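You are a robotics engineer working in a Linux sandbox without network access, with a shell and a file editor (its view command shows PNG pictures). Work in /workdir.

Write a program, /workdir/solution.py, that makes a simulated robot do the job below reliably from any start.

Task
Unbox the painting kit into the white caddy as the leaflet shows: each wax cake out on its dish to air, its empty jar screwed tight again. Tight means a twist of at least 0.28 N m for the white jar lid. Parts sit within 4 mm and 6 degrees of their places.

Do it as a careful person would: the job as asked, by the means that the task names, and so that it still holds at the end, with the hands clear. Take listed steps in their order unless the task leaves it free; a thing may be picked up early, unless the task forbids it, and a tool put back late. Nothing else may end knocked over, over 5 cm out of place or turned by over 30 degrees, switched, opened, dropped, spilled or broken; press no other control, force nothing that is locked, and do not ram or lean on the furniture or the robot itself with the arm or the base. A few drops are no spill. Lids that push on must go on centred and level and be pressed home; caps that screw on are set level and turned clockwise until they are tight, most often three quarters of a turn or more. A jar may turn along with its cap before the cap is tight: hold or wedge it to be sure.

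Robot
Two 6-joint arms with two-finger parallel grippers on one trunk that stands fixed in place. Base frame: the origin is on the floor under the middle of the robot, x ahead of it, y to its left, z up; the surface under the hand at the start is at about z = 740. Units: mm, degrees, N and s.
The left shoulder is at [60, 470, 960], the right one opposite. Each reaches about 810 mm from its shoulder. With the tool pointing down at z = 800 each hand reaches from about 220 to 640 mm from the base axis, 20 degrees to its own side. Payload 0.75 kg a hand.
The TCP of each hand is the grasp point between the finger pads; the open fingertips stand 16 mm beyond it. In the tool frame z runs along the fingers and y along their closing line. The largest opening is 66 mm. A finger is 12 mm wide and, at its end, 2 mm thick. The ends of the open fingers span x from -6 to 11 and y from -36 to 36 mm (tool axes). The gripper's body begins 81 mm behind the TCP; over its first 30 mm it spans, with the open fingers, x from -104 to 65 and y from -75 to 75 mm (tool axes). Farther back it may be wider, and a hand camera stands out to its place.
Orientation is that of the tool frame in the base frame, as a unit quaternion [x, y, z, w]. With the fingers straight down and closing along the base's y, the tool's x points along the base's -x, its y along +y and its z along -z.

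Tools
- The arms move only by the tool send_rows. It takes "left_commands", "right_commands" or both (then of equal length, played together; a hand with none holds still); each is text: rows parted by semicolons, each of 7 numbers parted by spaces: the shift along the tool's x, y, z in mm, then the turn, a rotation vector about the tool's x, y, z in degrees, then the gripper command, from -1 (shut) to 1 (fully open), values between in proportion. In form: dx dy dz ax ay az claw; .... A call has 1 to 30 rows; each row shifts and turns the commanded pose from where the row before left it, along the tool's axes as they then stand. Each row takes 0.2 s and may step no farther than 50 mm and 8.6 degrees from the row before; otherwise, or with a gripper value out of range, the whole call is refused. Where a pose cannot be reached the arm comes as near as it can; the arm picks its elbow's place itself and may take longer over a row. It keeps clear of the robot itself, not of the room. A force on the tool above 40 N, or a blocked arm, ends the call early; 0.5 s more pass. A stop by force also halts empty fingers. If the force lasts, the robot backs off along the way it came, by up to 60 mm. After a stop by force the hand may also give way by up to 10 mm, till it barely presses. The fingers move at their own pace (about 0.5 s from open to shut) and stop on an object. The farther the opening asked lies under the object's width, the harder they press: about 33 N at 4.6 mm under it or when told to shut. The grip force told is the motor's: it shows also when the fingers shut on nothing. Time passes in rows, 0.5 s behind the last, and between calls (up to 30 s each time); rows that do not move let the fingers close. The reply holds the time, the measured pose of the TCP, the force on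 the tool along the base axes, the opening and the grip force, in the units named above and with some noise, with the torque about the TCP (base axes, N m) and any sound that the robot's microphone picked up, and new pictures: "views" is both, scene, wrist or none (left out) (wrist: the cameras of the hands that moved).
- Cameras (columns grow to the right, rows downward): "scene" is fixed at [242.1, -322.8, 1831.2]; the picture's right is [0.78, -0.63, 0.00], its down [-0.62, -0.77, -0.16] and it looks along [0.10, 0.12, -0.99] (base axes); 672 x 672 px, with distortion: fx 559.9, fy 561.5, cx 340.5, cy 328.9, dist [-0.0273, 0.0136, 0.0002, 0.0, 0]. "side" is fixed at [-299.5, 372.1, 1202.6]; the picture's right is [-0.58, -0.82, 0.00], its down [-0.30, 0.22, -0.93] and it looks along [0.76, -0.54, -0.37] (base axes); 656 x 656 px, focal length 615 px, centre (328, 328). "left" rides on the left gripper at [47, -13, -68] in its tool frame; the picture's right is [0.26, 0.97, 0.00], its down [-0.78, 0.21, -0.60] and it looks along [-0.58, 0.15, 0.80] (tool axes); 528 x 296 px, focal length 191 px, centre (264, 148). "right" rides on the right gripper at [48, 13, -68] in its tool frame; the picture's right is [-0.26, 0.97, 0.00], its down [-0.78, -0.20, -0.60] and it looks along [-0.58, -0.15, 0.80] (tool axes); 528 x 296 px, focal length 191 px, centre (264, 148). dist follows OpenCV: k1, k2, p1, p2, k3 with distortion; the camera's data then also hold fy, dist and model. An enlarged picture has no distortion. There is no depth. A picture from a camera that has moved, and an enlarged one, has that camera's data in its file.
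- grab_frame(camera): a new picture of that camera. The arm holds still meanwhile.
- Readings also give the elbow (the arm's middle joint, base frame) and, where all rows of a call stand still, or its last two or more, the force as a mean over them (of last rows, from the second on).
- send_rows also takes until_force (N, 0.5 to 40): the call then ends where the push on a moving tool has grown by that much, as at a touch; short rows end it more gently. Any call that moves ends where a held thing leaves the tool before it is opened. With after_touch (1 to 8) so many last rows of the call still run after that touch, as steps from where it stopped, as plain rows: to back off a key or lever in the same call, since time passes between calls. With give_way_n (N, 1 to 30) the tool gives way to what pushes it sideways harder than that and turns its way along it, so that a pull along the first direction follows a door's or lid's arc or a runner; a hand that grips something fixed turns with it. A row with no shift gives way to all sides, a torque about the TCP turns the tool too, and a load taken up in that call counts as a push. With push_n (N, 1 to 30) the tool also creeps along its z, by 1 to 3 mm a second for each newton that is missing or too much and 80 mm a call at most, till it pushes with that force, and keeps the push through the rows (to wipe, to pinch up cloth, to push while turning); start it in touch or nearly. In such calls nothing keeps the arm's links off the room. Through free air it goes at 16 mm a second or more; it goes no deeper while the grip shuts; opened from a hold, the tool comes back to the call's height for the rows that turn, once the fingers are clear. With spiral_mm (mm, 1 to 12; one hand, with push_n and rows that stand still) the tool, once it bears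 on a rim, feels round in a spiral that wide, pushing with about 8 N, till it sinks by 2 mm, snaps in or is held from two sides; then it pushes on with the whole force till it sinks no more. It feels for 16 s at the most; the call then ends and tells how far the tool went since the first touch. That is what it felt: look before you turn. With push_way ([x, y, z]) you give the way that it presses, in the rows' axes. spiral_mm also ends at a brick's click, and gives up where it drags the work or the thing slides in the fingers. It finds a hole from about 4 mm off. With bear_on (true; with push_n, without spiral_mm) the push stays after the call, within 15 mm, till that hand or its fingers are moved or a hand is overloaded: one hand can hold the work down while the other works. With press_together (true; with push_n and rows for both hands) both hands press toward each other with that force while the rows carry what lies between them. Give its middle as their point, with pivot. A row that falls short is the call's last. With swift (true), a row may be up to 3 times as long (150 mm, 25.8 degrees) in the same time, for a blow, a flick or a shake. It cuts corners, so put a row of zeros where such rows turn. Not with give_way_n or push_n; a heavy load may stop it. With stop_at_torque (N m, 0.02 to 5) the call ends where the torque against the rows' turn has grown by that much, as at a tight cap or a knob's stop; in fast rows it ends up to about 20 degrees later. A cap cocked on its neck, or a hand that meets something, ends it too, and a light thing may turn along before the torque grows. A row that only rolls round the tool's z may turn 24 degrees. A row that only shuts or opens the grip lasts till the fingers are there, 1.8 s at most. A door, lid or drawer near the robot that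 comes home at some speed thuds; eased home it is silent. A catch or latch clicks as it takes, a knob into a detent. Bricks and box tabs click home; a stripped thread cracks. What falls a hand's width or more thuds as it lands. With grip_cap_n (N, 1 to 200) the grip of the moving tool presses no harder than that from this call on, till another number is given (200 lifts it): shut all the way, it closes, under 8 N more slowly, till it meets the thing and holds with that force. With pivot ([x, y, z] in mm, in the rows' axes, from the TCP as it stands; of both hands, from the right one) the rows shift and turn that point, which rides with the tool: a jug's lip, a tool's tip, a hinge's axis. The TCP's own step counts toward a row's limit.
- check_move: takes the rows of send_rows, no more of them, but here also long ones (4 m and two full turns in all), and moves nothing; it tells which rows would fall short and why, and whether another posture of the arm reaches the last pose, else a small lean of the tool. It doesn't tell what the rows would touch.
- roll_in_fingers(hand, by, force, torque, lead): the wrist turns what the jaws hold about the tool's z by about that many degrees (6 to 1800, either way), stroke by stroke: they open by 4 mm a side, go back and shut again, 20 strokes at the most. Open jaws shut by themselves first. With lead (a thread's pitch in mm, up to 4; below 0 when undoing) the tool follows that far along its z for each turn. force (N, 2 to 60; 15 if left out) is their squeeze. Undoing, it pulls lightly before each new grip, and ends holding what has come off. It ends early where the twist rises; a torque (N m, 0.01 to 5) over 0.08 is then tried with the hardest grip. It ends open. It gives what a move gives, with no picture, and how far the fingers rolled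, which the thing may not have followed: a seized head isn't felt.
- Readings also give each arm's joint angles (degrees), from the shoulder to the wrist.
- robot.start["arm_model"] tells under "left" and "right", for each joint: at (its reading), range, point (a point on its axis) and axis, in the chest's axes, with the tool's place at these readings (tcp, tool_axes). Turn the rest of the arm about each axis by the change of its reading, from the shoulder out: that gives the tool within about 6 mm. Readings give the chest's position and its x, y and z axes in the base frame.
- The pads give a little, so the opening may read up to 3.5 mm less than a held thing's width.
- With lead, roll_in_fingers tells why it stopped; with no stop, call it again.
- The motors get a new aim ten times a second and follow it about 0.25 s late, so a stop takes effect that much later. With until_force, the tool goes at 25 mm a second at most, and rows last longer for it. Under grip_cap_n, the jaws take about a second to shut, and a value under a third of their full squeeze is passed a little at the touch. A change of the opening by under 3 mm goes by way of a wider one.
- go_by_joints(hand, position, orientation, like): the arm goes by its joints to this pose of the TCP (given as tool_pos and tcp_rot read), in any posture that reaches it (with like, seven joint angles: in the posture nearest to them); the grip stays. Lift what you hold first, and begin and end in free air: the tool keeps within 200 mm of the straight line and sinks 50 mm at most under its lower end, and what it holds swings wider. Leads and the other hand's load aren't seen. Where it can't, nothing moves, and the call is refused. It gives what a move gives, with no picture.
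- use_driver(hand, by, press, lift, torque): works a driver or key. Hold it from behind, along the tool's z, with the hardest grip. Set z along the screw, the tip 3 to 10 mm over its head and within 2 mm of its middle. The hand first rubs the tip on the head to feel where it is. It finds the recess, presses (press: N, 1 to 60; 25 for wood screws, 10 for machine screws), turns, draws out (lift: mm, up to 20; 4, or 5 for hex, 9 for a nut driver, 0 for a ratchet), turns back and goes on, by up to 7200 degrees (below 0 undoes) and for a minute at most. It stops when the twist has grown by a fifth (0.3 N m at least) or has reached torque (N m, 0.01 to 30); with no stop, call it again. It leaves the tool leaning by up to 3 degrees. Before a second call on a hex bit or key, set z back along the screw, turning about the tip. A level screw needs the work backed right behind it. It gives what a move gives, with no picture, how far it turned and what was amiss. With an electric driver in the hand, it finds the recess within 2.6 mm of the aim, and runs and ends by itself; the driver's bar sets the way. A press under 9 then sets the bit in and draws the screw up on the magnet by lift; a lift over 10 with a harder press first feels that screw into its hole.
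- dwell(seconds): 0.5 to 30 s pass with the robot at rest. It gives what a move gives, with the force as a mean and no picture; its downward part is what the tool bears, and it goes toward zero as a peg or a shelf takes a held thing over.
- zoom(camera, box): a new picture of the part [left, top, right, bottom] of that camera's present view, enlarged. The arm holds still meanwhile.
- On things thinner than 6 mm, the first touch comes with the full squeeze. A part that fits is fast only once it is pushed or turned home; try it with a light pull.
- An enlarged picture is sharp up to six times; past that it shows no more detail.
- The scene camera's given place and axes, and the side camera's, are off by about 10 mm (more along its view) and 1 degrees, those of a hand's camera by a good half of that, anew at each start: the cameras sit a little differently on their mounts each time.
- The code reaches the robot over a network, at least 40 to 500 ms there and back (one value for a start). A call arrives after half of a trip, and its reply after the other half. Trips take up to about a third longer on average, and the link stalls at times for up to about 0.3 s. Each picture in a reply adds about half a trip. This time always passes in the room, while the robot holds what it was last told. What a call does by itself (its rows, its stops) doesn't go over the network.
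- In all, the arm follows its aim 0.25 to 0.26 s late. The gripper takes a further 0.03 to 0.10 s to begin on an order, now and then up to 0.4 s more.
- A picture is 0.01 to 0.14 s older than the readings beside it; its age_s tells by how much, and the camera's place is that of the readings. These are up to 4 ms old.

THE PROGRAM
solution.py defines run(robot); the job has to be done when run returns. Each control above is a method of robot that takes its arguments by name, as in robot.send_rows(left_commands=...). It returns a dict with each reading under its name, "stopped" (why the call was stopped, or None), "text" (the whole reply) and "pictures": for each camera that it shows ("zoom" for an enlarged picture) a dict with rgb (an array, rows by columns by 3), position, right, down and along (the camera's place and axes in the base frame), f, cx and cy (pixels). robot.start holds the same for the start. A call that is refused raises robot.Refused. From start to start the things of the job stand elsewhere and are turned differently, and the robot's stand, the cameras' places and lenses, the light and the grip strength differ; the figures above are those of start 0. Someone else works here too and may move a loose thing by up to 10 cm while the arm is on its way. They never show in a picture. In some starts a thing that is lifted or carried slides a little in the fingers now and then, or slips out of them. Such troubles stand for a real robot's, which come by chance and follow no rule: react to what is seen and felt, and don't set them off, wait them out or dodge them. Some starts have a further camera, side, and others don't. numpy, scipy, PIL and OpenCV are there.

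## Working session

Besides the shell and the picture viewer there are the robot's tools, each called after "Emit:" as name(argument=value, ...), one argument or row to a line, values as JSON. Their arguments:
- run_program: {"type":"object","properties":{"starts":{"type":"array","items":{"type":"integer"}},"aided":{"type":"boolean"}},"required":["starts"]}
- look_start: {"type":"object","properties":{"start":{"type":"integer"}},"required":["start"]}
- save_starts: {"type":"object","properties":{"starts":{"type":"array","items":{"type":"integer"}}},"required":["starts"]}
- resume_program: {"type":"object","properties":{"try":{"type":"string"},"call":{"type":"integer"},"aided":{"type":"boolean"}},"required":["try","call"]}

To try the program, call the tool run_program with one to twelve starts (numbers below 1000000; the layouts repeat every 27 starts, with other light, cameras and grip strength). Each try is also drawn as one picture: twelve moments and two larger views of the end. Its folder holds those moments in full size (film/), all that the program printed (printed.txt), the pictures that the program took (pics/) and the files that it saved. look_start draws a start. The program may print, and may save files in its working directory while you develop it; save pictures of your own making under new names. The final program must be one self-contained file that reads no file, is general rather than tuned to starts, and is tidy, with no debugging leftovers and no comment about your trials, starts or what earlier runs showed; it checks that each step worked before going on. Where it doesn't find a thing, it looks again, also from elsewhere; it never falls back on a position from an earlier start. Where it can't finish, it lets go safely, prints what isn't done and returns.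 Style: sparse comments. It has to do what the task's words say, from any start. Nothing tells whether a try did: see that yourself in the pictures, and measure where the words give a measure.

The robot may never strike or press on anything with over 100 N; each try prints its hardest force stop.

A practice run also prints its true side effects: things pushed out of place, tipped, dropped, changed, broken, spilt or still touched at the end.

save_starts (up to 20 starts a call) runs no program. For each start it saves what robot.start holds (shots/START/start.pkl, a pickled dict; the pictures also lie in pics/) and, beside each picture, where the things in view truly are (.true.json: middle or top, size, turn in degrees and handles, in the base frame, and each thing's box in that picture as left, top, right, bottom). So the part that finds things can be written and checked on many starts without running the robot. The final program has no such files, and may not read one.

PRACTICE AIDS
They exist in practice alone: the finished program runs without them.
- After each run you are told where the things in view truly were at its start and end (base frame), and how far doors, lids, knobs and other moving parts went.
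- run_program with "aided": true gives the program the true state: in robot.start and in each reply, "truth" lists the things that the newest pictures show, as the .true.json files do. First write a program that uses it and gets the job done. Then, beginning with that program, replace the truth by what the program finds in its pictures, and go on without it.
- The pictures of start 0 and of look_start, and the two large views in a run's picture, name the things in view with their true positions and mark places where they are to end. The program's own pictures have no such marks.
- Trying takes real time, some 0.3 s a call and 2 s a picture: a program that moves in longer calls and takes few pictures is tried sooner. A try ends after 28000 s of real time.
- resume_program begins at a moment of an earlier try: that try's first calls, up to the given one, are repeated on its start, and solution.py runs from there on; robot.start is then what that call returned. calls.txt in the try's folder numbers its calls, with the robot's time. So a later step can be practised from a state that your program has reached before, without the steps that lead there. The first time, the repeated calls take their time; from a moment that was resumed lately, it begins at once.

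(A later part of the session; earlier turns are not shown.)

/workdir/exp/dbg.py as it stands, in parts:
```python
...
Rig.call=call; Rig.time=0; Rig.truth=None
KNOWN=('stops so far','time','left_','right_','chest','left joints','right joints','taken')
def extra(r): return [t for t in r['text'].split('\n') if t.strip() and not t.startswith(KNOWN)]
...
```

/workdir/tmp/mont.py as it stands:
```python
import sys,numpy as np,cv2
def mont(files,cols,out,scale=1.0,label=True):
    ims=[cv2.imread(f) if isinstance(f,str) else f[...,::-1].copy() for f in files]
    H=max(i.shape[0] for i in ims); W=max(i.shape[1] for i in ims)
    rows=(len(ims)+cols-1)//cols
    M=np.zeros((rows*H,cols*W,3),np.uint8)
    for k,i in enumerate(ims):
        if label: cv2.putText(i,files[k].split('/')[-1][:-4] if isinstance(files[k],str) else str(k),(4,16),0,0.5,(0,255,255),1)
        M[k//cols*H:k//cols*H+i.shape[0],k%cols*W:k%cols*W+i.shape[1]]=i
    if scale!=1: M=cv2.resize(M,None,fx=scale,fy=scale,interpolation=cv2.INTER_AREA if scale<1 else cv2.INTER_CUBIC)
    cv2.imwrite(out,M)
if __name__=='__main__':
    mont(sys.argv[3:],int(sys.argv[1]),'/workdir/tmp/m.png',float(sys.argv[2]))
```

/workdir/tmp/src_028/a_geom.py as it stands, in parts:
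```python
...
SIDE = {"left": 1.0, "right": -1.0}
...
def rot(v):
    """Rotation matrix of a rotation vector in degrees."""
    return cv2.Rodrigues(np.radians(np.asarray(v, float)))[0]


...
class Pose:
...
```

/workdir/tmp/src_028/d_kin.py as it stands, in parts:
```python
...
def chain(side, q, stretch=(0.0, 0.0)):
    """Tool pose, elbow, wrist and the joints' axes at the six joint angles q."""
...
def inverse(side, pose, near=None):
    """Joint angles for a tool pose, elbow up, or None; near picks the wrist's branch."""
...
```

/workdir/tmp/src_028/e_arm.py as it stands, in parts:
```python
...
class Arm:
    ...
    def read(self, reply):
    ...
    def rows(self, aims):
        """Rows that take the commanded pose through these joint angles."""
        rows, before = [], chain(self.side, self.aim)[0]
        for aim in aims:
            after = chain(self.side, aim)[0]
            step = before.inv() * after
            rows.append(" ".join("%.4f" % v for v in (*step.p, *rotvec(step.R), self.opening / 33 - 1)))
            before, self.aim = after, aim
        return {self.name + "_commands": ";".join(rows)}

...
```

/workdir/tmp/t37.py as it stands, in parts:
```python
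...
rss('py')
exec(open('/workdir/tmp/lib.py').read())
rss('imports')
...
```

```bash
cd /workdir && cat tmp/s.sh && tmp/s.sh 028 200 | grep -v "NOT FIXED" | head -70
```

```text
#!/bin/bash
# s.sh RUNPREFIX: short digest of each try
for d in /workdir/runs/$1*; do echo "== $(basename $d) $(tail -1 $d/printed.txt | cut -c1-100)"; grep -h "^TROUBLE\|^   !\|CRASH\|Error\|^END\|FELT\|ease False\|=> down\|NOT FIXED" $d/out.txt | grep -v "\['stops so far: [0-9]*'\]\|went since" | sed 's/; the commanded pose.*//; s/NOT FIXED.*/NOT FIXED/' | cut -c1-${2:-110}; done
== 028_start33 All parts are in the caddy, and both lids are tight.
   ! 88 send_rows ['the right upper arm leant on something, up to 32 N', 'hardest press of base, trunk or arm so far: 31 N']
   ! 89 go_by_joints ['hardest press of base, trunk or arm so far: 31 N']
   ! 90 send_rows ['hardest press of base, trunk or arm so far: 31 N']
   ! 91 send_rows ['hardest press of base, trunk or arm so far: 31 N']
   ! 93 send_rows ['hardest press of base, trunk or arm so far: 31 N']
   ! 94 send_rows ['hardest press of base, trunk or arm so far: 31 N']
   ! 95 send_rows ['hardest press of base, trunk or arm so far: 31 N']
   ! 96 send_rows ['hardest press of base, trunk or arm so far: 31 N']
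   ! 97 send_rows ['hardest press of base, trunk or arm so far: 31 N']
   ! 98 send_rows ['hardest press of base, trunk or arm so far: 31 N']
   ! 99 send_rows ['hardest press of base, trunk or arm so far: 31 N']
   ! 100 send_rows ['hardest press of base, trunk or arm so far: 31 N']
   ! 101 send_rows ['hardest press of base, trunk or arm so far: 31 N']
   ! 102 send_rows ['hardest press of base, trunk or arm so far: 31 N']
   ! 103 send_rows ['hardest press of base, trunk or arm so far: 31 N']
   ! 104 send_rows ['hardest press of base, trunk or arm so far: 31 N']
   ! 105 send_rows ['hardest press of base, trunk or arm so far: 31 N']
   ! 106 send_rows ['hardest press of base, trunk or arm so far: 31 N']
   ! 107 go_by_joints ['hardest press of base, trunk or arm so far: 31 N']
   ! 108 send_rows ['the right upper arm leant on something, up to 32 N', 'hardest press of base, trunk or arm so far: 31 N']
   ! 109 send_rows ['hardest press of base, trunk or arm so far: 31 N']
   ! 110 send_rows ['hardest press of base, trunk or arm so far: 31 N']
   ! 112 send_rows ['hardest press of base, trunk or arm so far: 31 N']
   ! 114 send_rows ['hardest press of base, trunk or arm so far: 31 N']
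   ! 115 send_rows ['hardest press of base, trunk or arm so far: 31 N']
   ! 116 send_rows ['hardest press of base, trunk or arm so far: 31 N']
   ! 117 send_rows ['hardest press of base, trunk or arm so far: 31 N']
   ! 118 send_rows ['hardest press of base, trunk or arm so far: 31 N']
   ! 119 send_rows ['hardest press of base, trunk or arm so far: 31 N']
   ! 120 send_rows ['hardest press of base, trunk or arm so far: 31 N']
   ! 121 send_rows ['hardest press of base, trunk or arm so far: 31 N']
   ! 122 send_rows ['hardest press of base, trunk or arm so far: 31 N']
   ! 124 send_rows ['hardest press of base, trunk or arm so far: 31 N']
   ! 125 send_rows ['hardest press of base, trunk or arm so far: 31 N']
   ! 126 send_rows ['hardest press of base, trunk or arm so far: 31 N']
   ! 128 send_rows ['hardest press of base, trunk or arm so far: 31 N']
   ! 129 send_rows ['hardest press of base, trunk or arm so far: 31 N']
   ! 130 send_rows ['hardest press of base, trunk or arm so far: 31 N']
   ! 131 send_rows ['hardest press of base, trunk or arm so far: 31 N']
   ! 133 send_rows ['hardest press of base, trunk or arm so far: 31 N']
   ! 134 send_rows ['hardest press of base, trunk or arm so far: 31 N']
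   ! 135 send_rows ['hardest press of base, trunk or arm so far: 31 N']
   ! 136 send_rows ['hardest press of base, trunk or arm so far: 31 N']
   ! 138 send_rows ['hardest press of base, trunk or arm so far: 31 N']
   ! 139 go_by_joints ['hardest press of base, trunk or arm so far: 31 N']
   ! 140 send_rows ['hardest press of base, trunk or arm so far: 31 N']
   ! 141 send_rows ['hardest press of base, trunk or arm so far: 31 N']
   ! 143 send_rows ['hardest press of base, trunk or arm so far: 31 N']
   ! 144 send_rows ['hardest press of base, trunk or arm so far: 31 N']
   ! 145 send_rows ['hardest press of base, trunk or arm so far: 31 N']
   ! 146 send_rows ['hardest press of base, trunk or arm so far: 31 N']
   ! 147 send_rows ['hardest press of base, trunk or arm so far: 31 N']
   ! 148 send_rows ['hardest press of base, trunk or arm so far: 31 N']
   ! 149 send_rows ['hardest press of base, trunk or arm so far: 31 N']
   ! 150 send_rows ['hardest press of base, trunk or arm so far: 31 N']
   ! 151 send_rows ['hardest press of base, trunk or arm so far: 31 N']
   ! 152 send_rows ['hardest press of base, trunk or arm so far: 31 N']
   ! 153 send_rows ['hardest press of base, trunk or arm so far: 31 N']
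   ! 154 send_rows ['hardest press of base, trunk or arm so far: 31 N']
   ! 155 send_rows ['hardest press of base, trunk or arm so far: 31 N']
   ! 156 send_rows ['hardest press of base, trunk or arm so far: 31 N']
   ! 157 send_rows ['hardest press of base, trunk or arm so far: 31 N']
   ! 158 send_rows ['hardest press of base, trunk or arm so far: 31 N']
   ! 159 go_by_joints ['hardest press of base, trunk or arm so far: 31 N']
   ! 160 send_rows ['hardest press of base, trunk or arm so far: 31 N']
   ! 161 send_rows ['hardest press of base, trunk or arm so far: 31 N']
   ! 162 send_rows ['hardest press of base, trunk or arm so far: 31 N']
   ! 164 send_rows ['hardest press of base, trunk or arm so far: 31 N']
   ! 166 send_rows ['hardest press of base, trunk or arm so far: 31 N']
```

```bash
cd /workdir && sed -i "s/KNOWN=('stops so far',/KNOWN=('stops so far','hardest press',/" exp/dbg.py && sed -i 's/| grep -v "\\\[.stops so far/| grep -v "\\[.hardest press" | grep -v "NOT FIXED" | grep -v "\\[\x27stops so far/' tmp/s.sh && cat tmp/s.sh | tail -1 && tmp/s.sh 028 170 | head -50; grep -l "leant" runs/02[5-8]*/out.txt; grep -v "hardest press of base, trunk or arm so far: 31 N'\]$" runs/028_start33/out.txt | sed -n '60,100p' | cut -c1-250
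```

```text
for d in /workdir/runs/$1*; do echo "== $(basename $d) $(tail -1 $d/printed.txt | cut -c1-100)"; grep -h "^TROUBLE\|^   !\|CRASH\|Error\|^END\|FELT\|ease False\|=> down\|NOT FIXED" $d/out.txt | grep -v "\[.hardest press" | grep -v "NOT FIXED" | grep -v "\['stops so far: [0-9]*'\]\|went since" | sed 's/; the commanded pose.*//; s/NOT FIXED.*/NOT FIXED/' | cut -c1-${2:-110}; done
== 028_start33 All parts are in the caddy, and both lids are tight.
   ! 88 send_rows ['the right upper arm leant on something, up to 32 N', 'hardest press of base, trunk or arm so far: 31 N']
   ! 108 send_rows ['the right upper arm leant on something, up to 32 N', 'hardest press of base, trunk or arm so far: 31 N']
  => down [0.25 0.16 0.3 ]
END 651.2 435 []
== 028_start42 All parts are in the caddy, and both lids are tight.
  => down [0.24 0.04 0.3 ]
TROUBLE 287 Replan the blue tube is not where it was thought to be
  => down [ 1.14  0.05 90.02]
END 760.2 449 []
== 028_start46 All parts are in the caddy, and both lids are tight.
  => down [0.75 0.13 0.05]
  ease False (24.7, 0.8) (-1.2 -1.2 28.6 F0) (-1.4 -1.4 25.5 F1) (-1.1 -1.3 25.2 F0) (0.2 0.3 24.2 F0) (0.8 0.6 24.1 F1) (2.0 1.6 23.7 F3) (2.0 1.5 23.6 F6) (2.0 1.5 23.5
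  FELT 8 [ -1.9   -0.37 -24.58  -0.66   0.78   0.01] [-0.3 -0.5 -0.4]
END 652.1 414 []
== 028_start49 All parts are in the caddy, and both lids are tight.
  => down [1.15 0.19 0.03]
   ! 184 send_rows ["right hand out of reach, approached as far as the arm can: row 1 (row 1: the arm can't take that pose from this posture; short by 0.0 mm and 3.0 degr
  => down [0.55 0.32 0.05]
  => down [0.56 0.21 0.45]
  ease False (43.7, 1.5) (-1.2 0.2 49.7 F0) (-0.2 0.1 47.2 F0) (-1.0 -1.0 43.3 F1) (-1.3 -1.1 39.8 F2) (-0.5 -1.0 31.7 F2) (1.4 1.5 28.5 F3) (2.4 1.8 27.6 F7) (3.1 1.9 27
  ease False (43.7, 1.5) (0.4 -0.7 51.1 F0) (0.1 -1.3 46.2 F1) (-1.3 0.9 43.6 F0) (-0.2 1.3 43.3 F2) (1.2 -0.1 42.6 F2) (0.6 -0.2 41.1 F1) (-0.1 1.2 35.8 F2) (0.7 2.2 30.
END 831.4 478 []
== 028_start51 All parts are in the caddy, and both lids are tight.
  => down [1.78 0.05 0.03]
TROUBLE 200 Trouble the lilac tray has moved
  => down [0.66 0.21 0.17]
  => down [ 0.93  0.06 90.03]
  ease False (24.7, 0.8) (-1.8 0.0 28.8 F0) (-2.9 -2.6 24.3 F1) (-0.1 -1.1 24.5 F1) (0.6 0.0 23.8 F2) (0.7 0.0 23.7 F4) (0.7 0.2 23.5 F5) (0.6 0.2 23.3 F6) (0.5 0.2 23.2 
  FELT 6 [ -0.09  -0.04 -24.06  -0.43  -0.02  -0.31] [ 0.  -0.3  0.3]
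END 800.5 479 []
== 028_start53 All parts are in the caddy, and both lids are tight.
TROUBLE 185 Trouble the lilac tray has moved
  => down [0.55 0.23 0.2 ]
  ease False (43.7, 1.5) (-0.4 -2.2 49.7 F0) (0.2 -0.9 46.0 F2) (0.2 -1.3 43.2 F2) (-0.1 0.5 42.0 F1) (-0.2 0.4 40.8 F1) (-0.2 0.3 34.8 F2) (-0.6 -0.7 27.1 F2) (0.3 1.2 2
  ease False (43.7, 1.5) (1.3 0.4 53.4 F0) (0.5 -0.1 47.2 F1) (0.7 -0.5 45.0 F2) (-1.1 0.2 40.8 F2) (-0.6 0.6 36.3 F1) (0.7 -0.9 29.1 F2) (1.1 -0.7 28.0 F10) (1.8 -0.2 27
END 733.1 465 []
runs/025_start34/out.txt
runs/028_start33/out.txt
     pink tube [-131.99 -251.75  780.  ] tilt 0.0 err [0.01 0.25 0.  ] true tilt 0 yaw 90.0 
     blue tube [ 165.97 -312.96  766.99] tilt 0.0 err [-0.03  0.04 -0.01] true tilt 0 yaw 170.0 
     pink pen [ -43.19 -227.54  777.4 ] tilt 90.0 err [-0.19  0.46 -0.6 ] true tilt 90 yaw 90.0 
     blue pen [ -43.27 -337.61  777.39] tilt 90.0 err [-0.27  0.39 -0.61] true tilt 90 yaw 90.0 
     tweezers [ -43.   -282.16  773.5 ] tilt 90.0 err [ 0.   -0.16 -0.5 ] true tilt 90 yaw 90.0 
TRANSFER 66 t 110.4 real 212 jar left 12 12 [ 12.66 323.23 768.49] -> [-61.  105.  772.5] final 0+0 q [ 30.  47.  71. -16.  66. -68.] [ 45.  50.  64.   4.  56. 138.]
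  grip 68 (40,) 40.0 0.0 F [-6.8 -4.8 -1.2]
  grip 70 (66.0,) 66.0 0.1 F [-3.5 -2.5 -0.4]
  look 72 right  [-2.1  -5.87  1.26  0.33  2.21  0.89] F [-3.5 -2.5 -0.4]
  look 74 right  [-0.46  0.68  0.2   0.02  0.22  0.14] F [ 6.8  5.3 -1. ]
  look 77 left  [-0.12 -0.03 -0.11 -0.04 -0.02 -0.08] F [-4.6  2.1  0.9]
  seek jar q 0.89 shown 1.00 tint 1.00 [ 12.5  323.72 768.4 ] tilt 0.2 err [-0.5  -0.28 -0.1 ] true tilt 0 yaw 37.0 
  settle [-0.88  1.09 -1.1 ] -> [-0.46  0.58  0.39 -0.18 -0.1  -0.01] 0.5 in 1 F [-0.1  0.5  2.4]
  settle [-1.03  1.43 -0.83] -> [-1.03  1.43 -0.83  0.12  0.14  0.12] 0.9 in 0 F [-0.2 -0.3  2. ]
  look 81 left  [-0.27 -0.25  0.2  -0.06 -0.    0.  ] F [-0.2 -0.3  2. ]
  seek jar q 0.85 shown 0.96 tint 1.00 [ 12.57 323.03 768.1 ] tilt 0.1 err [-0.43 -0.97 -0.4 ] true tilt 0 yaw 37.0 
  settle [-0.68  0.96 -1.34] -> [-0.58 -0.45 -0.13  0.27  0.16  0.03] 0.7 in 1 F [ 0.8 -0.1  2.3]
  grip 83 (0, 30) 41.7 31.5 F [-1.2  0.5  3.7]
  grip 85 (0, 200) 41.7 32.2 F [ 1.5 -0.3 -4. ]
  look 87 left  [-0.13 -0.05  0.69 -0.19  0.01 -0.04] F [ 3.9 -4.   1. ]
  hold q 0.79 shown 0.69 d [ 0.52  0.01  0.16 -0.02 -0.04 -0.01] w 41.7 [-135.49  126.2  1106.89] tilt 61.8 err [ 1.07 -1.   -0.82] true tilt 61 yaw 36.0
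  inside None [0.0, 0.0] [107.53 101.66  88.53] q [ 49.  -2.  95.  10.  37. -48.] [ 40.  47.  69. -60. -91.  38.]
  settle [0.28 5.92 7.21] -> [ 0.   -0.37 -0.27 -0.49 -0.32 -0.12] 0.3 in 2 F [-4.5 -4.5  0.8]
  settle [-1.52  1.    0.24] -> [ 0.16 -0.53  0.14  0.05 -0.02 -0.17] 0.5 in 1 F [-0.3 -0.8 -0.2]
  grip 97 (0, 200) 36.7 32.1 F [-1.8 -2.5  0.4]
  strain True w 36.7 [(40.5, -0.0, -0.02), (41.1, 0.18, 0.1), (41.9, 0.35, 0.27), (42.3, 0.46, 0.33), (42.3, 0.41, 0.32), (42.7, 0.45, 0.34), (42.7, 0.45, 0.35)]
  grip 104 (56,) 55.8 0.0 F [-1.8 -2.8 -0.3]
  look 111 left  [ 0.06  0.08  0.14 -0.07  0.02 -0.07] F [-4.   4.1  1.1]
  hold q 0.72 shown 0.69 d [-0.04  0.03  0.08  0.02  0.02 -0.  ] w 41.7 [-60.49 104.94 806.52] tilt 0.1 err [-0.48 -0.06 -0.98] true tilt 0 yaw -123.0
  look 113 left  [-0.03 -0.16  0.03  0.   -0.   -0.07] F [ 0.4 -0.4  0.5]
  hold q 0.82 shown 0.70 d [-0.32  0.05  0.15  0.04  0.08  0.  ] w 41.7 [-59.93 105.71 788.29] tilt 0.3 err [ 0.08  0.71 -1.21] true tilt 1 yaw -123.0
  ease True (7.7, 0.7) (1.2 0.9 15.5 F0) (-0.8 0.7 8.6 F1) (-0.8 0.7 8.5 F2) (0.2 -0.9 7.7 F0) (0.0 -0.0 6.4 F0) (0.5 -0.3 6.0 F1) (-0.7 0.4 4.7 F2) (-1.1 1.2 0.5 F1)
  grip 121 (55,) 54.7 0.2 F [-2.6  4.   1.3]
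  look 123 left  [ 0.26  0.25  0.15 -0.04 -0.01  0.07] F [ 0.1 -0.4 -2.6]
  seek jar q 0.87 shown 1.00 tint 1.00 [-61.53 105.8  772.35] tilt 0.1 err [ 0.47  0.8  -0.15] true tilt 0 yaw -123.0 
  => placed [0.95 0.15 0.1 ]
TRANSFER 123 t 206.4 real 364 jar right 24 24 [-160.91  127.81  764.48] -> [ -61.  -105.   772.5] final 0+0 q [  65.   51.   67.  -16.   39. -147.] [29. 48. 71. 22. 70. 61.]
  look 127 right  [-0.44  1.9   1.36  0.23 -0.07  0.03] F [-3.3 -7.3  1.3]
  seek jar q 0.97 shown 1.00 tint 1.00 [-160.78  127.97  764.13] tilt 0.2 err [ 0.22 -0.03 -0.37] true tilt 0 yaw -63.0 
  settle [-0.56 -3.14 -3.67] -> [-0.82 -0.63 -0.69 -0.29  0.12 -0.09] 0.8 in 1 F [-0.7  0.   0.5]
  settle [-0.73 -1.37 -2.95] -> [-0.22  0.54  1.22 -0.25  0.1   0.09] 0.6 in 1 F [0.1 0.1 2.4]
```

```bash
cd /workdir && cat > tmp/t40.py <<'E'
exec(open('/workdir/tmp/lib.py').read())
L=pickle.load(open('runs/028_start33/log.pkl','rb'))
def replay(n,name):
    e=L[n-1]; b=L[n-2]; side=SIDE[name]; q=b['aim'][name].copy(); pose=chain(side,q)[0]
    print(n,e['c'],e['r']['text'][-300:].replace('\n',' / '))
    for row in e['k'][name+'_commands'].split(';'):
        v=np.array(row.split(),float); pose=pose*Pose(v[:3],rot(v[3:6])); q=inverse(side,pose,q); t,el,wr,_=chain(side,q)
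        print('  ',q.round(),'elbow',el.round(),'wrist',wr.round())
replay(88,'right'); replay(108,'right')
print(L[87]['q']['left'].round(), chain(1.,L[87]['q']['left'])[1:3])
E
python3 tmp/t40.py; grep -n "leant" runs/025_start34/out.txt | cut -c1-200
```

```text
88 send_rows ] / right_elbow: [56.1, -481.0, 1266.1] / right joints allow a turn about the tool's z of: [160.0, -190.0] / the right upper arm leant on something, up to 32 N / chest position: [0.2, 0.2, 960.0] / chest axes: [[1.0, 0.0, 0.0], [0.0, 1.0, 0.0], [0.0, 0.0, 1.0]] / hardest press of base, trunk or arm so far: 31 N
   [ 92. -17. 121.   0.  73.   2.] elbow [  61. -499. 1265.] wrist [  49. -209. 1190.]
   [ 92. -19. 121.   0.  73.   2.] elbow [  62. -511. 1263.] wrist [  50. -218. 1200.]
   [ 92. -22. 121.   0.  73.   2.] elbow [  62. -526. 1261.] wrist [  50. -230. 1212.]
   [ 92. -25. 121.   0.  73.   2.] elbow [  63. -542. 1257.] wrist [  51. -244. 1225.]
   [ 92. -28. 121.   0.  73.   2.] elbow [  64. -559. 1253.] wrist [  51. -260. 1238.]
   [ 92. -31. 120.  -1.  72.   3.] elbow [  63. -573. 1248.] wrist [  54. -273. 1251.]
   [ 91. -33. 120.  -2.  69.   3.] elbow [  62. -582. 1245.] wrist [  57. -283. 1261.]
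   [ 90. -34. 119.  -3.  66.   4.] elbow [  60. -587. 1243.] wrist [  60. -288. 1269.]
   [ 89. -33. 118.  -4.  62.   4.] elbow [  57. -583. 1244.] wrist [  64. -284. 1272.]
   [ 87. -31. 116.  -6.  58.   5.] elbow [  55. -575. 1247.] wrist [  69. -276. 1273.]
   [ 86. -30. 115.  -7.  53.   6.] elbow [  53. -566. 1251.] wrist [  75. -267. 1274.]
   [ 84. -28. 113.  -9.  48.   7.] elbow [  51. -556. 1254.] wrist [  83. -258. 1275.]
   [ 82. -26. 112. -11.  43.   8.] elbow [  50. -545. 1256.] wrist [  91. -248. 1276.]
   [ 80. -23. 110. -14.  36.  10.] elbow [  49. -533. 1259.] wrist [ 101. -238. 1276.]
   [ 78. -21. 108. -16.  30.  11.] elbow [  49. -521. 1262.] wrist [ 112. -228. 1276.]
   [ 76. -19. 106. -18.  24.  12.] elbow [  50. -508. 1263.] wrist [ 124. -217. 1276.]
   [ 73. -16. 104. -21.  17.  14.] elbow [  53. -494. 1265.] wrist [ 138. -207. 1274.]
   [ 71. -13. 102. -23.  10.  15.] elbow [  56. -481. 1266.] wrist [ 154. -197. 1272.]
   [ 71. -13. 102. -23.  10.  15.] elbow [  56. -481. 1266.] wrist [ 154. -197. 1272.]
108 send_rows ] / right_elbow: [61.1, -487.0, 1265.0] / right joints allow a turn about the tool's z of: [170.0, -170.0] / the right upper arm leant on something, up to 32 N / chest position: [0.2, 0.2, 960.0] / chest axes: [[1.0, 0.0, 0.0], [0.0, 1.0, 0.0], [0.0, 0.0, 1.0]] / hardest press of base, trunk or arm so far: 31 N
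   [ 65.  -8. 100. -43. -10.  33.] elbow [  66. -456. 1266.] wrist [ 195. -186. 1259.]
   [ 66. -11. 104. -71.  -6.  61.] elbow [  61. -469. 1266.] wrist [ 184. -196. 1253.]
   [  67.  -13.  107. -119.   -6.  108.] elbow [  55. -480. 1266.] wrist [ 174. -205. 1246.]
   [  68.  -16.  110. -146.  -10.  134.] elbow [  51. -491. 1265.] wrist [ 165. -215. 1240.]
   [  68.  -18.  113. -157.  -14.  143.] elbow [  48. -501. 1264.] wrist [ 158. -224. 1234.]
   [  69.  -19.  116. -161.  -19.  147.] elbow [  44. -510. 1263.] wrist [ 152. -233. 1227.]
   [  69.  -21.  119. -164.  -23.  148.] elbow [  42. -519. 1261.] wrist [ 147. -241. 1222.]
   [  70.  -23.  121. -166.  -27.  148.] elbow [  39. -526. 1260.] wrist [ 143. -248. 1216.]
   [  70.  -23.  122. -168.  -30.  149.] elbow [  40. -527. 1260.] wrist [ 140. -248. 1211.]
   [  71.  -21.  122. -173.  -34.  153.] elbow [  44. -517. 1262.] wrist [ 138. -238. 1204.]
   [  73.  -18.  121. -177.  -37.  155.] elbow [  49. -505. 1264.] wrist [ 136. -226. 1197.]
   [  74.  -15.  119. -180.  -40.  158.] elbow [  55. -489. 1265.] wrist [ 135. -209. 1191.]
   [  75.  -11.  117. -183.  -41.  161.] elbow [  60. -469. 1266.] wrist [ 135. -190. 1184.]
   [  76.   -7.  114. -185.  -43.  164.] elbow [  65. -450. 1265.] wrist [ 136. -172. 1177.]
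   [  76.   -4.  112. -187.  -45.  166.] elbow [  69. -433. 1264.] wrist [ 136. -156. 1170.]
   [  77.   -2.  111. -188.  -46.  167.] elbow [  72. -420. 1262.] wrist [ 137. -144. 1164.]
   [  77.   -0.  110. -189.  -47.  167.] elbow [  73. -412. 1260.] wrist [ 138. -137. 1160.]
   [  77.   -0.  110. -189.  -47.  167.] elbow [  73. -412. 1260.] wrist [ 138. -137. 1160.]
[ 49.  -2.  95.  10.  37. -48.] (array([  92.53,  432.37, 1261.87]), array([ 288.36,  205.82, 1243.94]))
262:   ! 418 send_rows ['the right forearm leant on something, up to 5 N']
265:   ! 420 send_rows ['the right forearm leant on something, up to 17 N']
266:   ! 421 send_rows ['the right forearm leant on something, up to 10 N']
267:   ! 422 send_rows ['the right forearm leant on something, up to 9 N']
268:   ! 423 send_rows ['the right forearm leant on something, up to 10 N']
270:   ! 424 send_rows ['the right forearm leant on something, up to 13 N']
271:   ! 425 send_rows ['the right forearm leant on something, up to 11 N']
272:   ! 426 send_rows ['the right forearm leant on something, up to 12 N']
273:   ! 427 send_rows ['the right forearm leant on something, up to 16 N']
277:   ! 429 send_rows ['the right forearm leant on something, up to 15 N']
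278:   ! 430 send_rows ['the right forearm leant on something, up to 17 N']
279:   ! 431 send_rows ['the right forearm leant on something, up to 19 N']
281:   ! 432 send_rows ['the right forearm leant on something, up to 21 N']
283:   ! 433 send_rows ['the right forearm leant on something, up to 20 N']
284:   ! 434 send_rows ['the right forearm leant on something, up to 15 N', 'stops so far: 1', 'stopped in row 4 (right hand): the arm was blocked; the commanded pose is now the measured one']
287:   ! 436 send_rows ['the right forearm leant on something, up to 15 N', 'stops so far: 1']
288:   ! 437 send_rows ['the right forearm leant on something, up to 20 N', 'stops so far: 2', 'stopped in row 4 (right hand): the arm was blocked (forearm on something outside); the commanded pose is
291:   ! 439 send_rows ['the right forearm leant on something, up to 12 N', 'stops so far: 2']
292:   ! 440 send_rows ['the right forearm leant on something, up to 18 N', 'stops so far: 3', 'stopped in row 3 (right hand): the arm was blocked (forearm on something outside); the commanded pose is
295:   ! 442 send_rows ['the right forearm leant on something, up to 7 N', 'stops so far: 3']
296:   ! 443 send_rows ['the right forearm leant on something, up to 12 N', 'stops so far: 4', 'stopped in row 3 (right hand): the arm was blocked; the commanded pose is now the measured one']
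```

View /workdir/runs/028_start33/film.png

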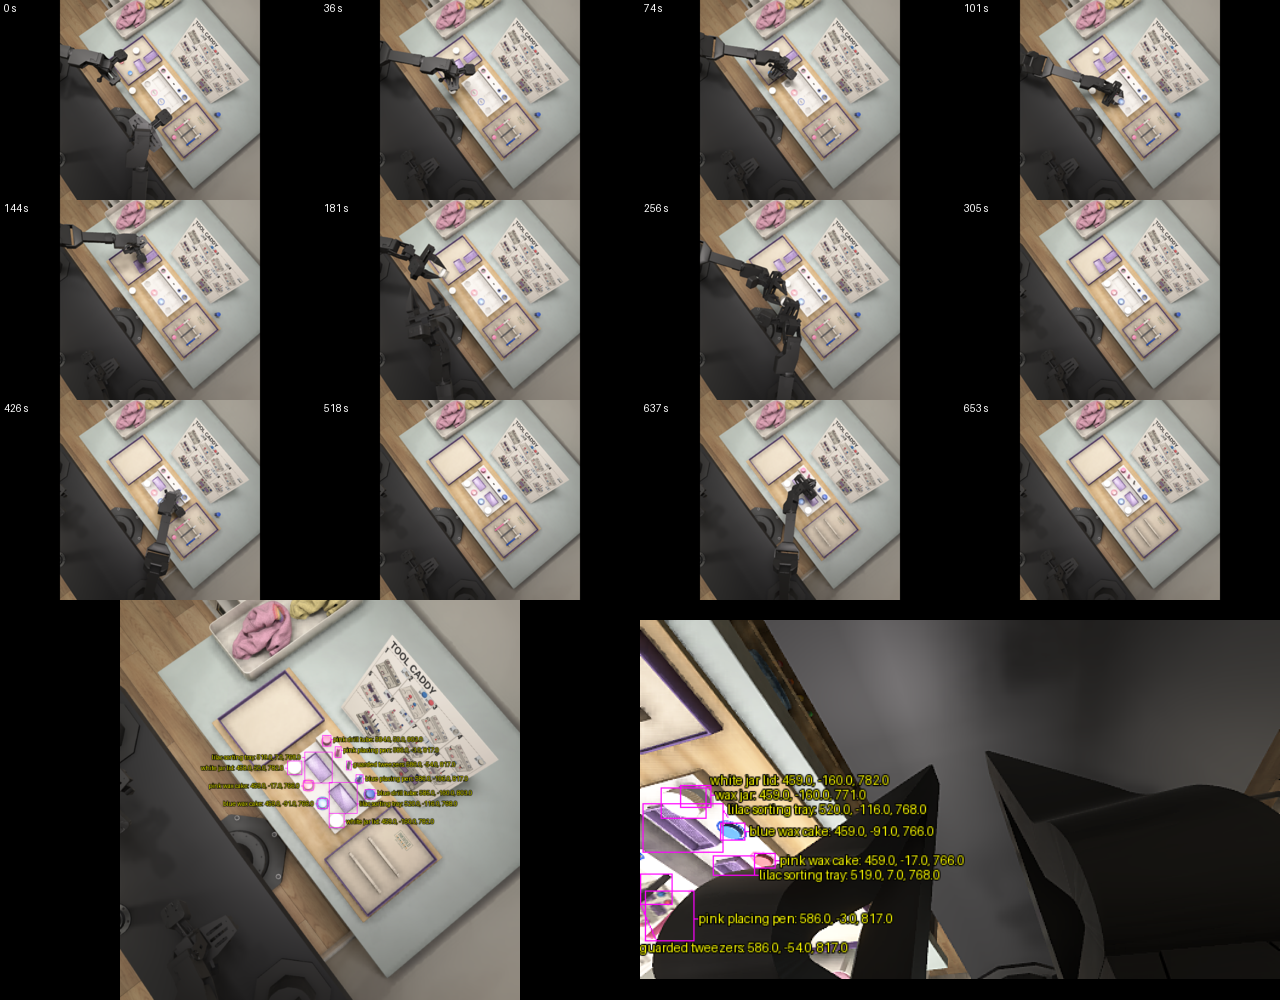

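```bash
cd /workdir && grep -n "" runs/028_start49/out.txt | sed -n '/TRANSFER.*pink pen/,$p' | grep -v "settle\|  look" | cut -c1-420 | head -50; echo; grep -n "" runs/028_start53/out.txt | sed -n '/TRANSFER.*pink pen/,$p' | grep -v "settle\|  look" | cut -c1-420 | head -50
```

```text
298:TRANSFER 360 t 677.2 real 953 pink pen right -31 60 [ -43.24 -227.79  777.4 ] -> [ 65.91  52.27 817.  ] final 6+1 q [ 33.  21. 130. -73.  25.  96.] [ 57.  56.  66. -74.  56. -71.]
300:  seek pink pen q 0.74 shown 0.77 tint 0.75 [ -42.64 -227.94  777.57] tilt 90.0 err [ 0.36  0.06 -0.43] true tilt 90 yaw 90.0 
304:  seek pink pen q 0.78 shown 0.95 tint 0.83 [ -43.67 -227.68  777.83] tilt 89.9 err [-0.67  0.32 -0.17] true tilt 90 yaw 90.0 
306:  grip 368 (0, 30) 8.4 33.0 F [ 0.5 -0.3  0.4]
308:  hold q 0.57 shown 0.49 d [-0.07 -0.05 -0.32 -0.01 -0.04  0.  ] w 8.4 [ 64.37  53.89 884.34] tilt 0.4 err [ 0.37 -0.11  0.34] true tilt 1 yaw -133.0
310:  hold q 0.67 shown 0.49 d [ 0.03 -0.04 -0.24  0.02 -0.03  0.05] w 8.4 [ 64.83  52.28 867.05] tilt 0.3 err [0.83 0.28 0.05] true tilt 0 yaw -133.0
311:  ease False (43.7, 1.5) (-1.2 0.2 49.7 F0) (-0.2 0.1 47.2 F0) (-1.0 -1.0 43.3 F1) (-1.3 -1.1 39.8 F2) (-0.5 -1.0 31.7 F2) (1.4 1.5 28.5 F3) (2.4 1.8 27.6 F7) (3.1 1.9 27.5 F12)
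313:  hold q 0.80 shown 0.49 d [ 0.34 -0.05 -0.47  0.02 -0.08  0.06] w 8.4 [ 66.59  51.38 868.41] tilt 0.3 err [0.59 0.38 0.41] true tilt 1 yaw -132.0
314:  ease False (43.7, 1.5) (0.4 -0.7 51.1 F0) (0.1 -1.3 46.2 F1) (-1.3 0.9 43.6 F0) (-0.2 1.3 43.3 F2) (1.2 -0.1 42.6 F2) (0.6 -0.2 41.1 F1) (-0.1 1.2 35.8 F2) (0.7 2.2 30.9 F2) (0.4 -0.4 22.4 F2) (0.4 -0.6 13.8 F2) (0.2 -0.4 9.9 F3) (1.3 0.2 9.3 F13) (1.8 0.4 9.1 F17)
315:  grip 397 (22,) 21.8 0.1 F [-1.9 -3.   2.9]
317:  seek pink pen q 0.80 shown 0.47 tint 1.00 [ 66.83  54.82 817.04] tilt 0.4 err [0.83 1.82 0.04] true tilt 2 yaw -131.0 
318:  => placed [2.6  0.04 0.4 ]
319:TRANSFER 399 t 731.5 real 1011 blue pen right -45 45 [ -43.27 -337.91  777.4 ] -> [ 65.55 -51.73 817.  ] final 7+0 q [  7.  20. 149.   9. -34.  -4.] [ 49.  48.  73. -53.  61. -75.]
321:  seek blue pen q 0.74 shown 0.76 tint 0.75 [ -43.26 -337.73  777.52] tilt 89.9 err [-0.26 -0.73 -0.48] true tilt 90 yaw 90.0 
325:  seek blue pen q 0.79 shown 0.91 tint 0.83 [ -43.86 -337.33  778.09] tilt 89.9 err [-0.86 -0.33  0.09] true tilt 90 yaw 90.0 
327:  grip 411 (0, 30) 8.7 33.1 F [ 0.1 -1.   3.2]
329:  hold q 0.65 shown 0.37 d [-0.01  0.01 -0.16  0.01  0.02  0.01] w 8.7 [ 67.12 -53.33 886.77] tilt 0.5 err [ 0.12 -0.33 -0.23] true tilt 1 yaw -129.0
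331:  hold q 0.65 shown 0.37 d [ 0.06  0.02 -0.11 -0.    0.03 -0.  ] w 8.7 [ 66.16 -53.51 869.56] tilt 0.6 err [-0.84 -0.51  0.56] true tilt 0 yaw -128.0
332:  ease True (43.7, 1.5) (1.2 -1.8 52.4 F0) (-0.0 -1.0 45.4 F1) (-0.3 -1.0 43.3 F2) (-0.9 -0.9 39.2 F1) (-1.2 -1.3 31.0 F2) (1.2 1.8 26.6 F4) (1.3 1.1 24.8 F8) (0.5 1.2 16.0 F1) (0.2 1.0 8.9 F2) (0.2 0.5 2.3 F1) (0.0 0.2 1.0 F2) (-0.2 0.0 0.5 F3)
333:  grip 430 (22,) 21.8 0.0 F [-0.8 -1.2  1.1]
335:  seek blue pen q 0.80 shown 0.33 tint 1.00 [ 65.31 -51.98 816.99] tilt 0.0 err [-0.69  0.02 -0.01] true tilt 0 yaw -128.0 
336:  => placed [0.34 0.01 0.05]
337:SURVEY 440 t 782.8 C [ 470. -105.    0.] [('caddy', array([0.73, 0.49, 0.  ])), ('right carton', array([ -25. , -282.8,    0. ]))]
338:     pink wax cake [-61.81  38.08 765.99] tilt 0.1 err [ 0.19  0.08 -0.01] true tilt 0 yaw 95.0 placed
339:     blue wax cake [-61.32 -37.41 765.92] tilt 0.1 err [-0.32 -0.41 -0.08] true tilt 0 yaw -39.0 placed
340:     jar [-59.28 106.41 772.17] tilt 0.1 err [-0.28  0.41 -0.33] true tilt 0 yaw 16.0 placed
341:     jar [ -61.26 -104.19  772.24] tilt 0.6 err [-0.26  0.83 -0.26] true tilt 0 yaw 101.0 placed
342:     lilac tray [  0.    61.68 768.19] tilt 0.3 err [ 0.   -0.32  0.19] true tilt 0 yaw 90.0 placed
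343:     lilac tray [ -1.04 -61.18 768.17] tilt 0.2 err [-0.04 -0.18  0.17] true tilt 0 yaw 90.0 placed
344:     pink tube [ 65.24 105.1  802.95] tilt 0.0 err [ 0.24  0.1  -0.05] true tilt 0 yaw 83.0 placed
345:     blue tube [  64.73 -104.97  802.92] tilt 0.0 err [-0.27  0.03 -0.08] true tilt 0 yaw 32.0 placed
346:     pink pen [ 66.83  54.82 817.04] tilt 0.4 err [-0.17  0.82  0.04] true tilt 2 yaw -131.0 placed
347:     blue pen [ 65.31 -51.98 816.99] tilt 0.0 err [-0.69  0.02 -0.01] true tilt 0 yaw -128.0 placed
348:     tweezers [ -43.05 -282.35  773.49] tilt 90.0 err [-0.05 -0.35 -0.51] true tilt 90 yaw 90.0 
349:TRANSFER 440 t 782.8 real 1071 tweezers right -45 45 [ -43.05 -282.35  773.49] -> [ 65.73   0.27 817.  ] final 7+1 q [ 22.  21. 147.  27. -35.  -9.] [ 49.  42.  84. -61.  38. -88.]
351:  seek tweezers q 0.82 shown 0.86 tint 1.00 [ -42.76 -283.02  773.47] tilt 90.1 err [ 0.24 -1.02 -0.53] true tilt 90 yaw 90.0 
355:  seek tweezers q 0.90 shown 0.91 tint 1.00 [ -41.85 -282.48  774.  ] tilt 89.8 err [ 1.15 -0.48 -0.  ] true tilt 90 yaw 90.0 
357:  grip 449 (0, 30) 8.7 32.8 F [-0.6 -0.7  2.8]
359:  hold q 0.85 shown 0.44 d [-0.48 -0.07 -0.43 -0.08 -0.01 -0.09] w 8.7 [ 68.06  -0.52 886.72] tilt 0.2 err [ 0.06 -0.52 -1.28] true tilt 0 yaw -91.0
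361:  hold q 0.82 shown 0.44 d [ 0.13 -0.02 -0.15 -0.04 -0.11 -0.04] w 8.7 [ 64.42   1.86 866.05] tilt 0.1 err [ 0.42 -0.14 -0.95] true tilt 0 yaw -90.0
362:  ease True (43.7, 0.9) (-1.2 1.4 48.8 F0) (-2.3 0.9 45.0 F1) (-0.0 0.7 45.8 F1) (0.3 -0.1 42.9 F0) (0.6 -0.4 41.0 F1) (0.3 -0.8 33.0 F1) (-0.0 0.7 27.2 F1) (-0.5 0.3 20.5 F2) (0.9 1.3 15.7 F2) (-0.0 0.1 8.5 F1) (-0.5 -0.3 2.8 F2) (-0.3 -0.8 -1.6 F4)
363:  grip 468 (22,) 21.8 0.0 F [-1.9 -1.6  1.7]
365:  seek tweezers q 0.89 shown 0.55 tint 1.00 [ 65.5    0.12 816.96] tilt 0.1 err [-0.5   0.12 -0.04] true tilt 0 yaw -90.0 
366:  => placed [0.26 0.04 0.08]
367:SURVEY 478 t 831.4 C [ 470. -105.    0.] [('caddy', array([0.73, 0.49, 0.  ])), ('right carton', array([ -25. , -282.8,    0. ]))]
368:     pink wax cake [-61.81  38.08 765.99] tilt 0.1 err [ 0.19  0.08 -0.01] true tilt 0 yaw 95.0 placed
369:     blue wax cake [-61.33 -37.41 765.91] tilt 0.1 err [-0.33 -0.41 -0.09] true tilt 0 yaw -39.0 placed
370:     jar [-59.25 106.43 772.12] tilt 0.1 err [-0.25  0.44 -0.38] true tilt 0 yaw 16.0 placed
371:     jar [ -61.23 -104.17  772.19] tilt 0.7 err [-0.23  0.85 -0.31] true tilt 0 yaw 101.0 placed
372:     lilac tray [ -0.    61.69 768.3 ] tilt 0.4 err [-0.   -0.31  0.3 ] true tilt 0 yaw 90.0 placed

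266:TRANSFER 338 t 570.1 real 820 pink pen right -31 60 [ -43.05 -227.34  777.39] -> [ 65.  52. 817.] final 5+1 q [ 33.  22. 128. -73.  27.  96.] [ 57.  56.  64. -74.  58. -70.]
268:  seek pink pen q 0.77 shown 0.83 tint 0.80 [ -42.65 -228.05  777.54] tilt 89.9 err [ 0.35 -0.05 -0.46] true tilt 90 yaw 90.0 
272:  seek pink pen q 0.76 shown 0.95 tint 0.83 [ -43.7  -227.73  777.76] tilt 90.0 err [-0.7   0.27 -0.24] true tilt 90 yaw 90.0 
274:  grip 345 (0, 30) 8.8 31.2 F [0.8 0.1 0.7]
276:  hold q 0.75 shown 0.45 d [ 0.13 -0.07 -0.32 -0.08  0.02 -0.11] w 8.8 [ 64.09  51.31 883.68] tilt 0.3 err [0.09 0.31 0.68] true tilt 0 yaw -123.0
278:  hold q 0.81 shown 0.45 d [-0.01 -0.01 -0.18  0.01  0.04  0.02] w 8.8 [ 64.99  49.92 866.98] tilt 0.3 err [-0.01 -0.08  0.98] true tilt 1 yaw -123.0
279:  ease False (43.7, 1.5) (-0.4 -2.2 49.7 F0) (0.2 -0.9 46.0 F2) (0.2 -1.3 43.2 F2) (-0.1 0.5 42.0 F1) (-0.2 0.4 40.8 F1) (-0.2 0.3 34.8 F2) (-0.6 -0.7 27.1 F2) (0.3 1.2 21.4 F2) (-0.0 0.1 13.4 F1) (-0.2 0.0 6.7 F3) (0.3 -0.0 4.1 F9) (0.9 1.0 4.3 F14)
280:  grip 363 (22,) 22.8 0.0 F [-1.1 -0.6  3.1]
282:  seek pink pen q 0.82 shown 0.37 tint 1.00 [ 64.76  51.58 816.97] tilt 0.0 err [-0.24 -0.42 -0.03] true tilt 0 yaw -123.0 
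283:  => placed [0.47 0.03 0.04]
284:TRANSFER 365 t 611.6 real 860 blue pen right -45 45 [ -43.12 -337.4   777.39] -> [ 65. -52. 817.] final 7+0 q [  8.  20. 147.   8. -31.  -2.] [ 48.  48.  71. -53.  63. -74.]
286:  seek blue pen q 0.75 shown 0.78 tint 0.76 [ -43.17 -337.63  777.5 ] tilt 90.0 err [-0.17  0.37 -0.5 ] true tilt 90 yaw 90.0 
290:  seek blue pen q 0.82 shown 0.89 tint 0.84 [ -43.91 -337.41  778.04] tilt 90.0 err [-0.91  0.59  0.04] true tilt 90 yaw 90.0 
292:  grip 379 (0, 30) 8.8 30.6 F [0.1 1.3 0.3]
294:  hold q 0.73 shown 0.43 d [ 1.1   0.08  0.38  0.26  0.39 -0.04] w 8.8 [ 67.9  -53.25 885.09] tilt 0.8 err [-1.1   0.75  0.09] true tilt 1 yaw -130.0
296:  hold q 0.70 shown 0.39 d [ 0.14  0.04 -0.06  0.02  0.04  0.01] w 8.8 [ 66.1  -52.05 870.59] tilt 0.5 err [-0.9  -0.05  0.59] true tilt 0 yaw -130.0
297:  ease False (43.7, 1.5) (1.3 0.4 53.4 F0) (0.5 -0.1 47.2 F1) (0.7 -0.5 45.0 F2) (-1.1 0.2 40.8 F2) (-0.6 0.6 36.3 F1) (0.7 -0.9 29.1 F2) (1.1 -0.7 28.0 F10) (1.8 -0.2 27.7 F15)
299:  hold q 0.69 shown 0.42 d [ 0.23  0.04 -0.01 -0.04  0.07 -0.04] w 8.8 [ 65.5  -50.66 870.27] tilt 0.7 err [-0.5   0.34  0.27] true tilt 0 yaw -130.0
300:  ease True (43.7, 1.5) (0.7 1.8 53.1 F0) (1.0 0.7 44.2 F0) (1.2 1.1 43.4 F1) (0.6 -0.0 43.6 F1) (-0.3 -0.1 42.0 F1) (-0.3 0.1 42.0 F1) (-0.1 0.6 40.3 F2) (0.2 1.1 33.4 F1) (-0.5 0.5 26.6 F2) (-1.0 -0.2 18.7 F2) (-0.7 -0.1 10.1 F1) (-0.3 -0.5 4.0 F2) (-0.3 -0.2 0.5 F3)
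301:  grip 409 (22,) 21.6 0.1 F [-1.8 -2.9  0.5]
303:  seek blue pen q 0.80 shown 0.22 tint 0.81 [ 65.06 -51.95 817.  ] tilt 0.0 err [ 0.06 -0.95  0.  ] true tilt 2 yaw -130.0 
304:  => placed [0.08 0.   0.01]
305:SURVEY 419 t 677.2 C [ 470. -105.    0.] []
306:     pink wax cake [-61.74  36.77 766.04] tilt 0.1 err [0.26 0.77 0.04] true tilt 0 yaw 93.0 placed
307:     blue wax cake [-60.37 -35.57 766.07] tilt 0.2 err [0.63 0.43 0.07] true tilt 0 yaw 9.0 placed
308:     jar [ -61.72 -105.86  772.21] tilt 0.8 err [ 0.26  0.13 -0.29] true tilt 0 yaw 150.0 placed
309:     jar [-60.47 105.66 772.38] tilt 0.4 err [-0.48 -0.35 -0.12] true tilt 0 yaw 104.0 placed
310:     lilac tray [ -0.81 -61.57 768.03] tilt 0.3 err [0.19 0.43 0.03] true tilt 0 yaw 90.0 placed
311:     lilac tray [ -1.74  62.9  767.72] tilt 0.2 err [ 0.26 -0.1  -0.28] true tilt 0 yaw -90.0 placed
312:     pink tube [ 65.45 104.95 802.92] tilt 0.0 err [-0.55 -0.05 -0.08] true tilt 0 yaw 97.0 placed
313:     blue tube [  65.91 -105.37  802.89] tilt 0.0 err [-0.09 -0.37 -0.11] true tilt 0 yaw 69.0 placed
314:     pink pen [ 64.76  51.58 816.97] tilt 0.0 err [-0.24 -0.42 -0.03] true tilt 0 yaw -123.0 placed
315:     blue pen [ 65.06 -51.95 817.  ] tilt 0.0 err [ 0.06 -0.95  0.  ] true tilt 2 yaw -130.0 placed
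316:     tweezers [ -42.89 -281.92  773.5 ] tilt 90.0 err [ 0.11  1.08 -0.5 ] true tilt 90 yaw 90.0 
317:TRANSFER 419 t 677.2 real 928 tweezers right -45 45 [ -42.89 -281.92  773.5 ] -> [ 65.   0. 817.] final 7+1 q [ 21.  22. 145.  27. -31.  -7.] [ 48.  42.  82. -60.  40. -88.]
319:  seek tweezers q 0.76 shown 0.88 tint 1.00 [ -42.73 -282.55  773.62] tilt 90.1 err [ 0.27  0.45 -0.38] true tilt 90 yaw 90.0 
323:  seek tweezers q 0.92 shown 0.89 tint 1.00 [ -42.02 -282.92  774.07] tilt 89.8 err [0.98 0.08 0.07] true tilt 90 yaw 90.0 
325:  grip 434 (0, 30) 8.8 31.0 F [1.5 0.2 1.4]
327:  hold q 0.80 shown 0.35 d [-0.34 -0.1  -0.47 -0.13 -0.02 -0.13] w 8.8 [ 63.95  -0.9  884.95] tilt 0.4 err [-0.05  0.1  -2.05] true tilt 0 yaw -91.0
329:  hold q 0.80 shown 0.35 d [-0.04 -0.02 -0.11  0.01 -0.08  0.01] w 8.8 [ 63.85   0.03 867.43] tilt 0.4 err [-0.15  0.03 -1.57] true tilt 0 yaw -91.0
330:  ease True (43.7, 0.9) (-1.5 0.0 50.3 F0) (-0.7 0.7 45.8 F2) (-0.4 0.8 45.5 F2) (-0.1 0.6 45.2 F1) (0.4 -1.1 44.2 F2) (0.4 -1.3 43.2 F2) (0.1 -0.5 41.2 F1) (-1.3 -0.4 39.8 F1) (0.8 0.5 34.8 F1) (0.5 0.2 27.6 F1) (-1.0 -1.8 19.2 F2) (0.1 0.1 11.8 F0) (0.4 0.3 6.2 F1) (-0.2 -0.2 -1.9 F2)
331:  grip 455 (22,) 22.0 0.1 F [-1.5 -0.9  1.6]
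333:  seek tweezers q 0.82 shown 0.50 tint 0.98 [ 64.75  -0.13 816.99] tilt 0.1 err [-0.25 -0.13 -0.01] true tilt 0 yaw -90.0 
334:  => placed [0.29 0.01 0.09]
335:SURVEY 465 t 733.1 C [ 470. -105.    0.] []
336:     pink wax cake [-61.74  36.77 766.05] tilt 0.1 err [0.26 0.77 0.05] true tilt 0 yaw 93.0 placed
337:     blue wax cake [-60.37 -35.57 766.08] tilt 0.2 err [0.63 0.43 0.08] true tilt 0 yaw 9.0 placed
338:     jar [ -61.71 -105.92  772.17] tilt 0.9 err [ 0.27  0.06 -0.33] true tilt 0 yaw 150.0 placed
339:     jar [-60.46 105.66 772.37] tilt 0.5 err [-0.46 -0.35 -0.13] true tilt 0 yaw 104.0 placed
340:     lilac tray [ -0.8  -61.56 768.01] tilt 0.3 err [0.2  0.44 0.01] true tilt 0 yaw 90.0 placed
```

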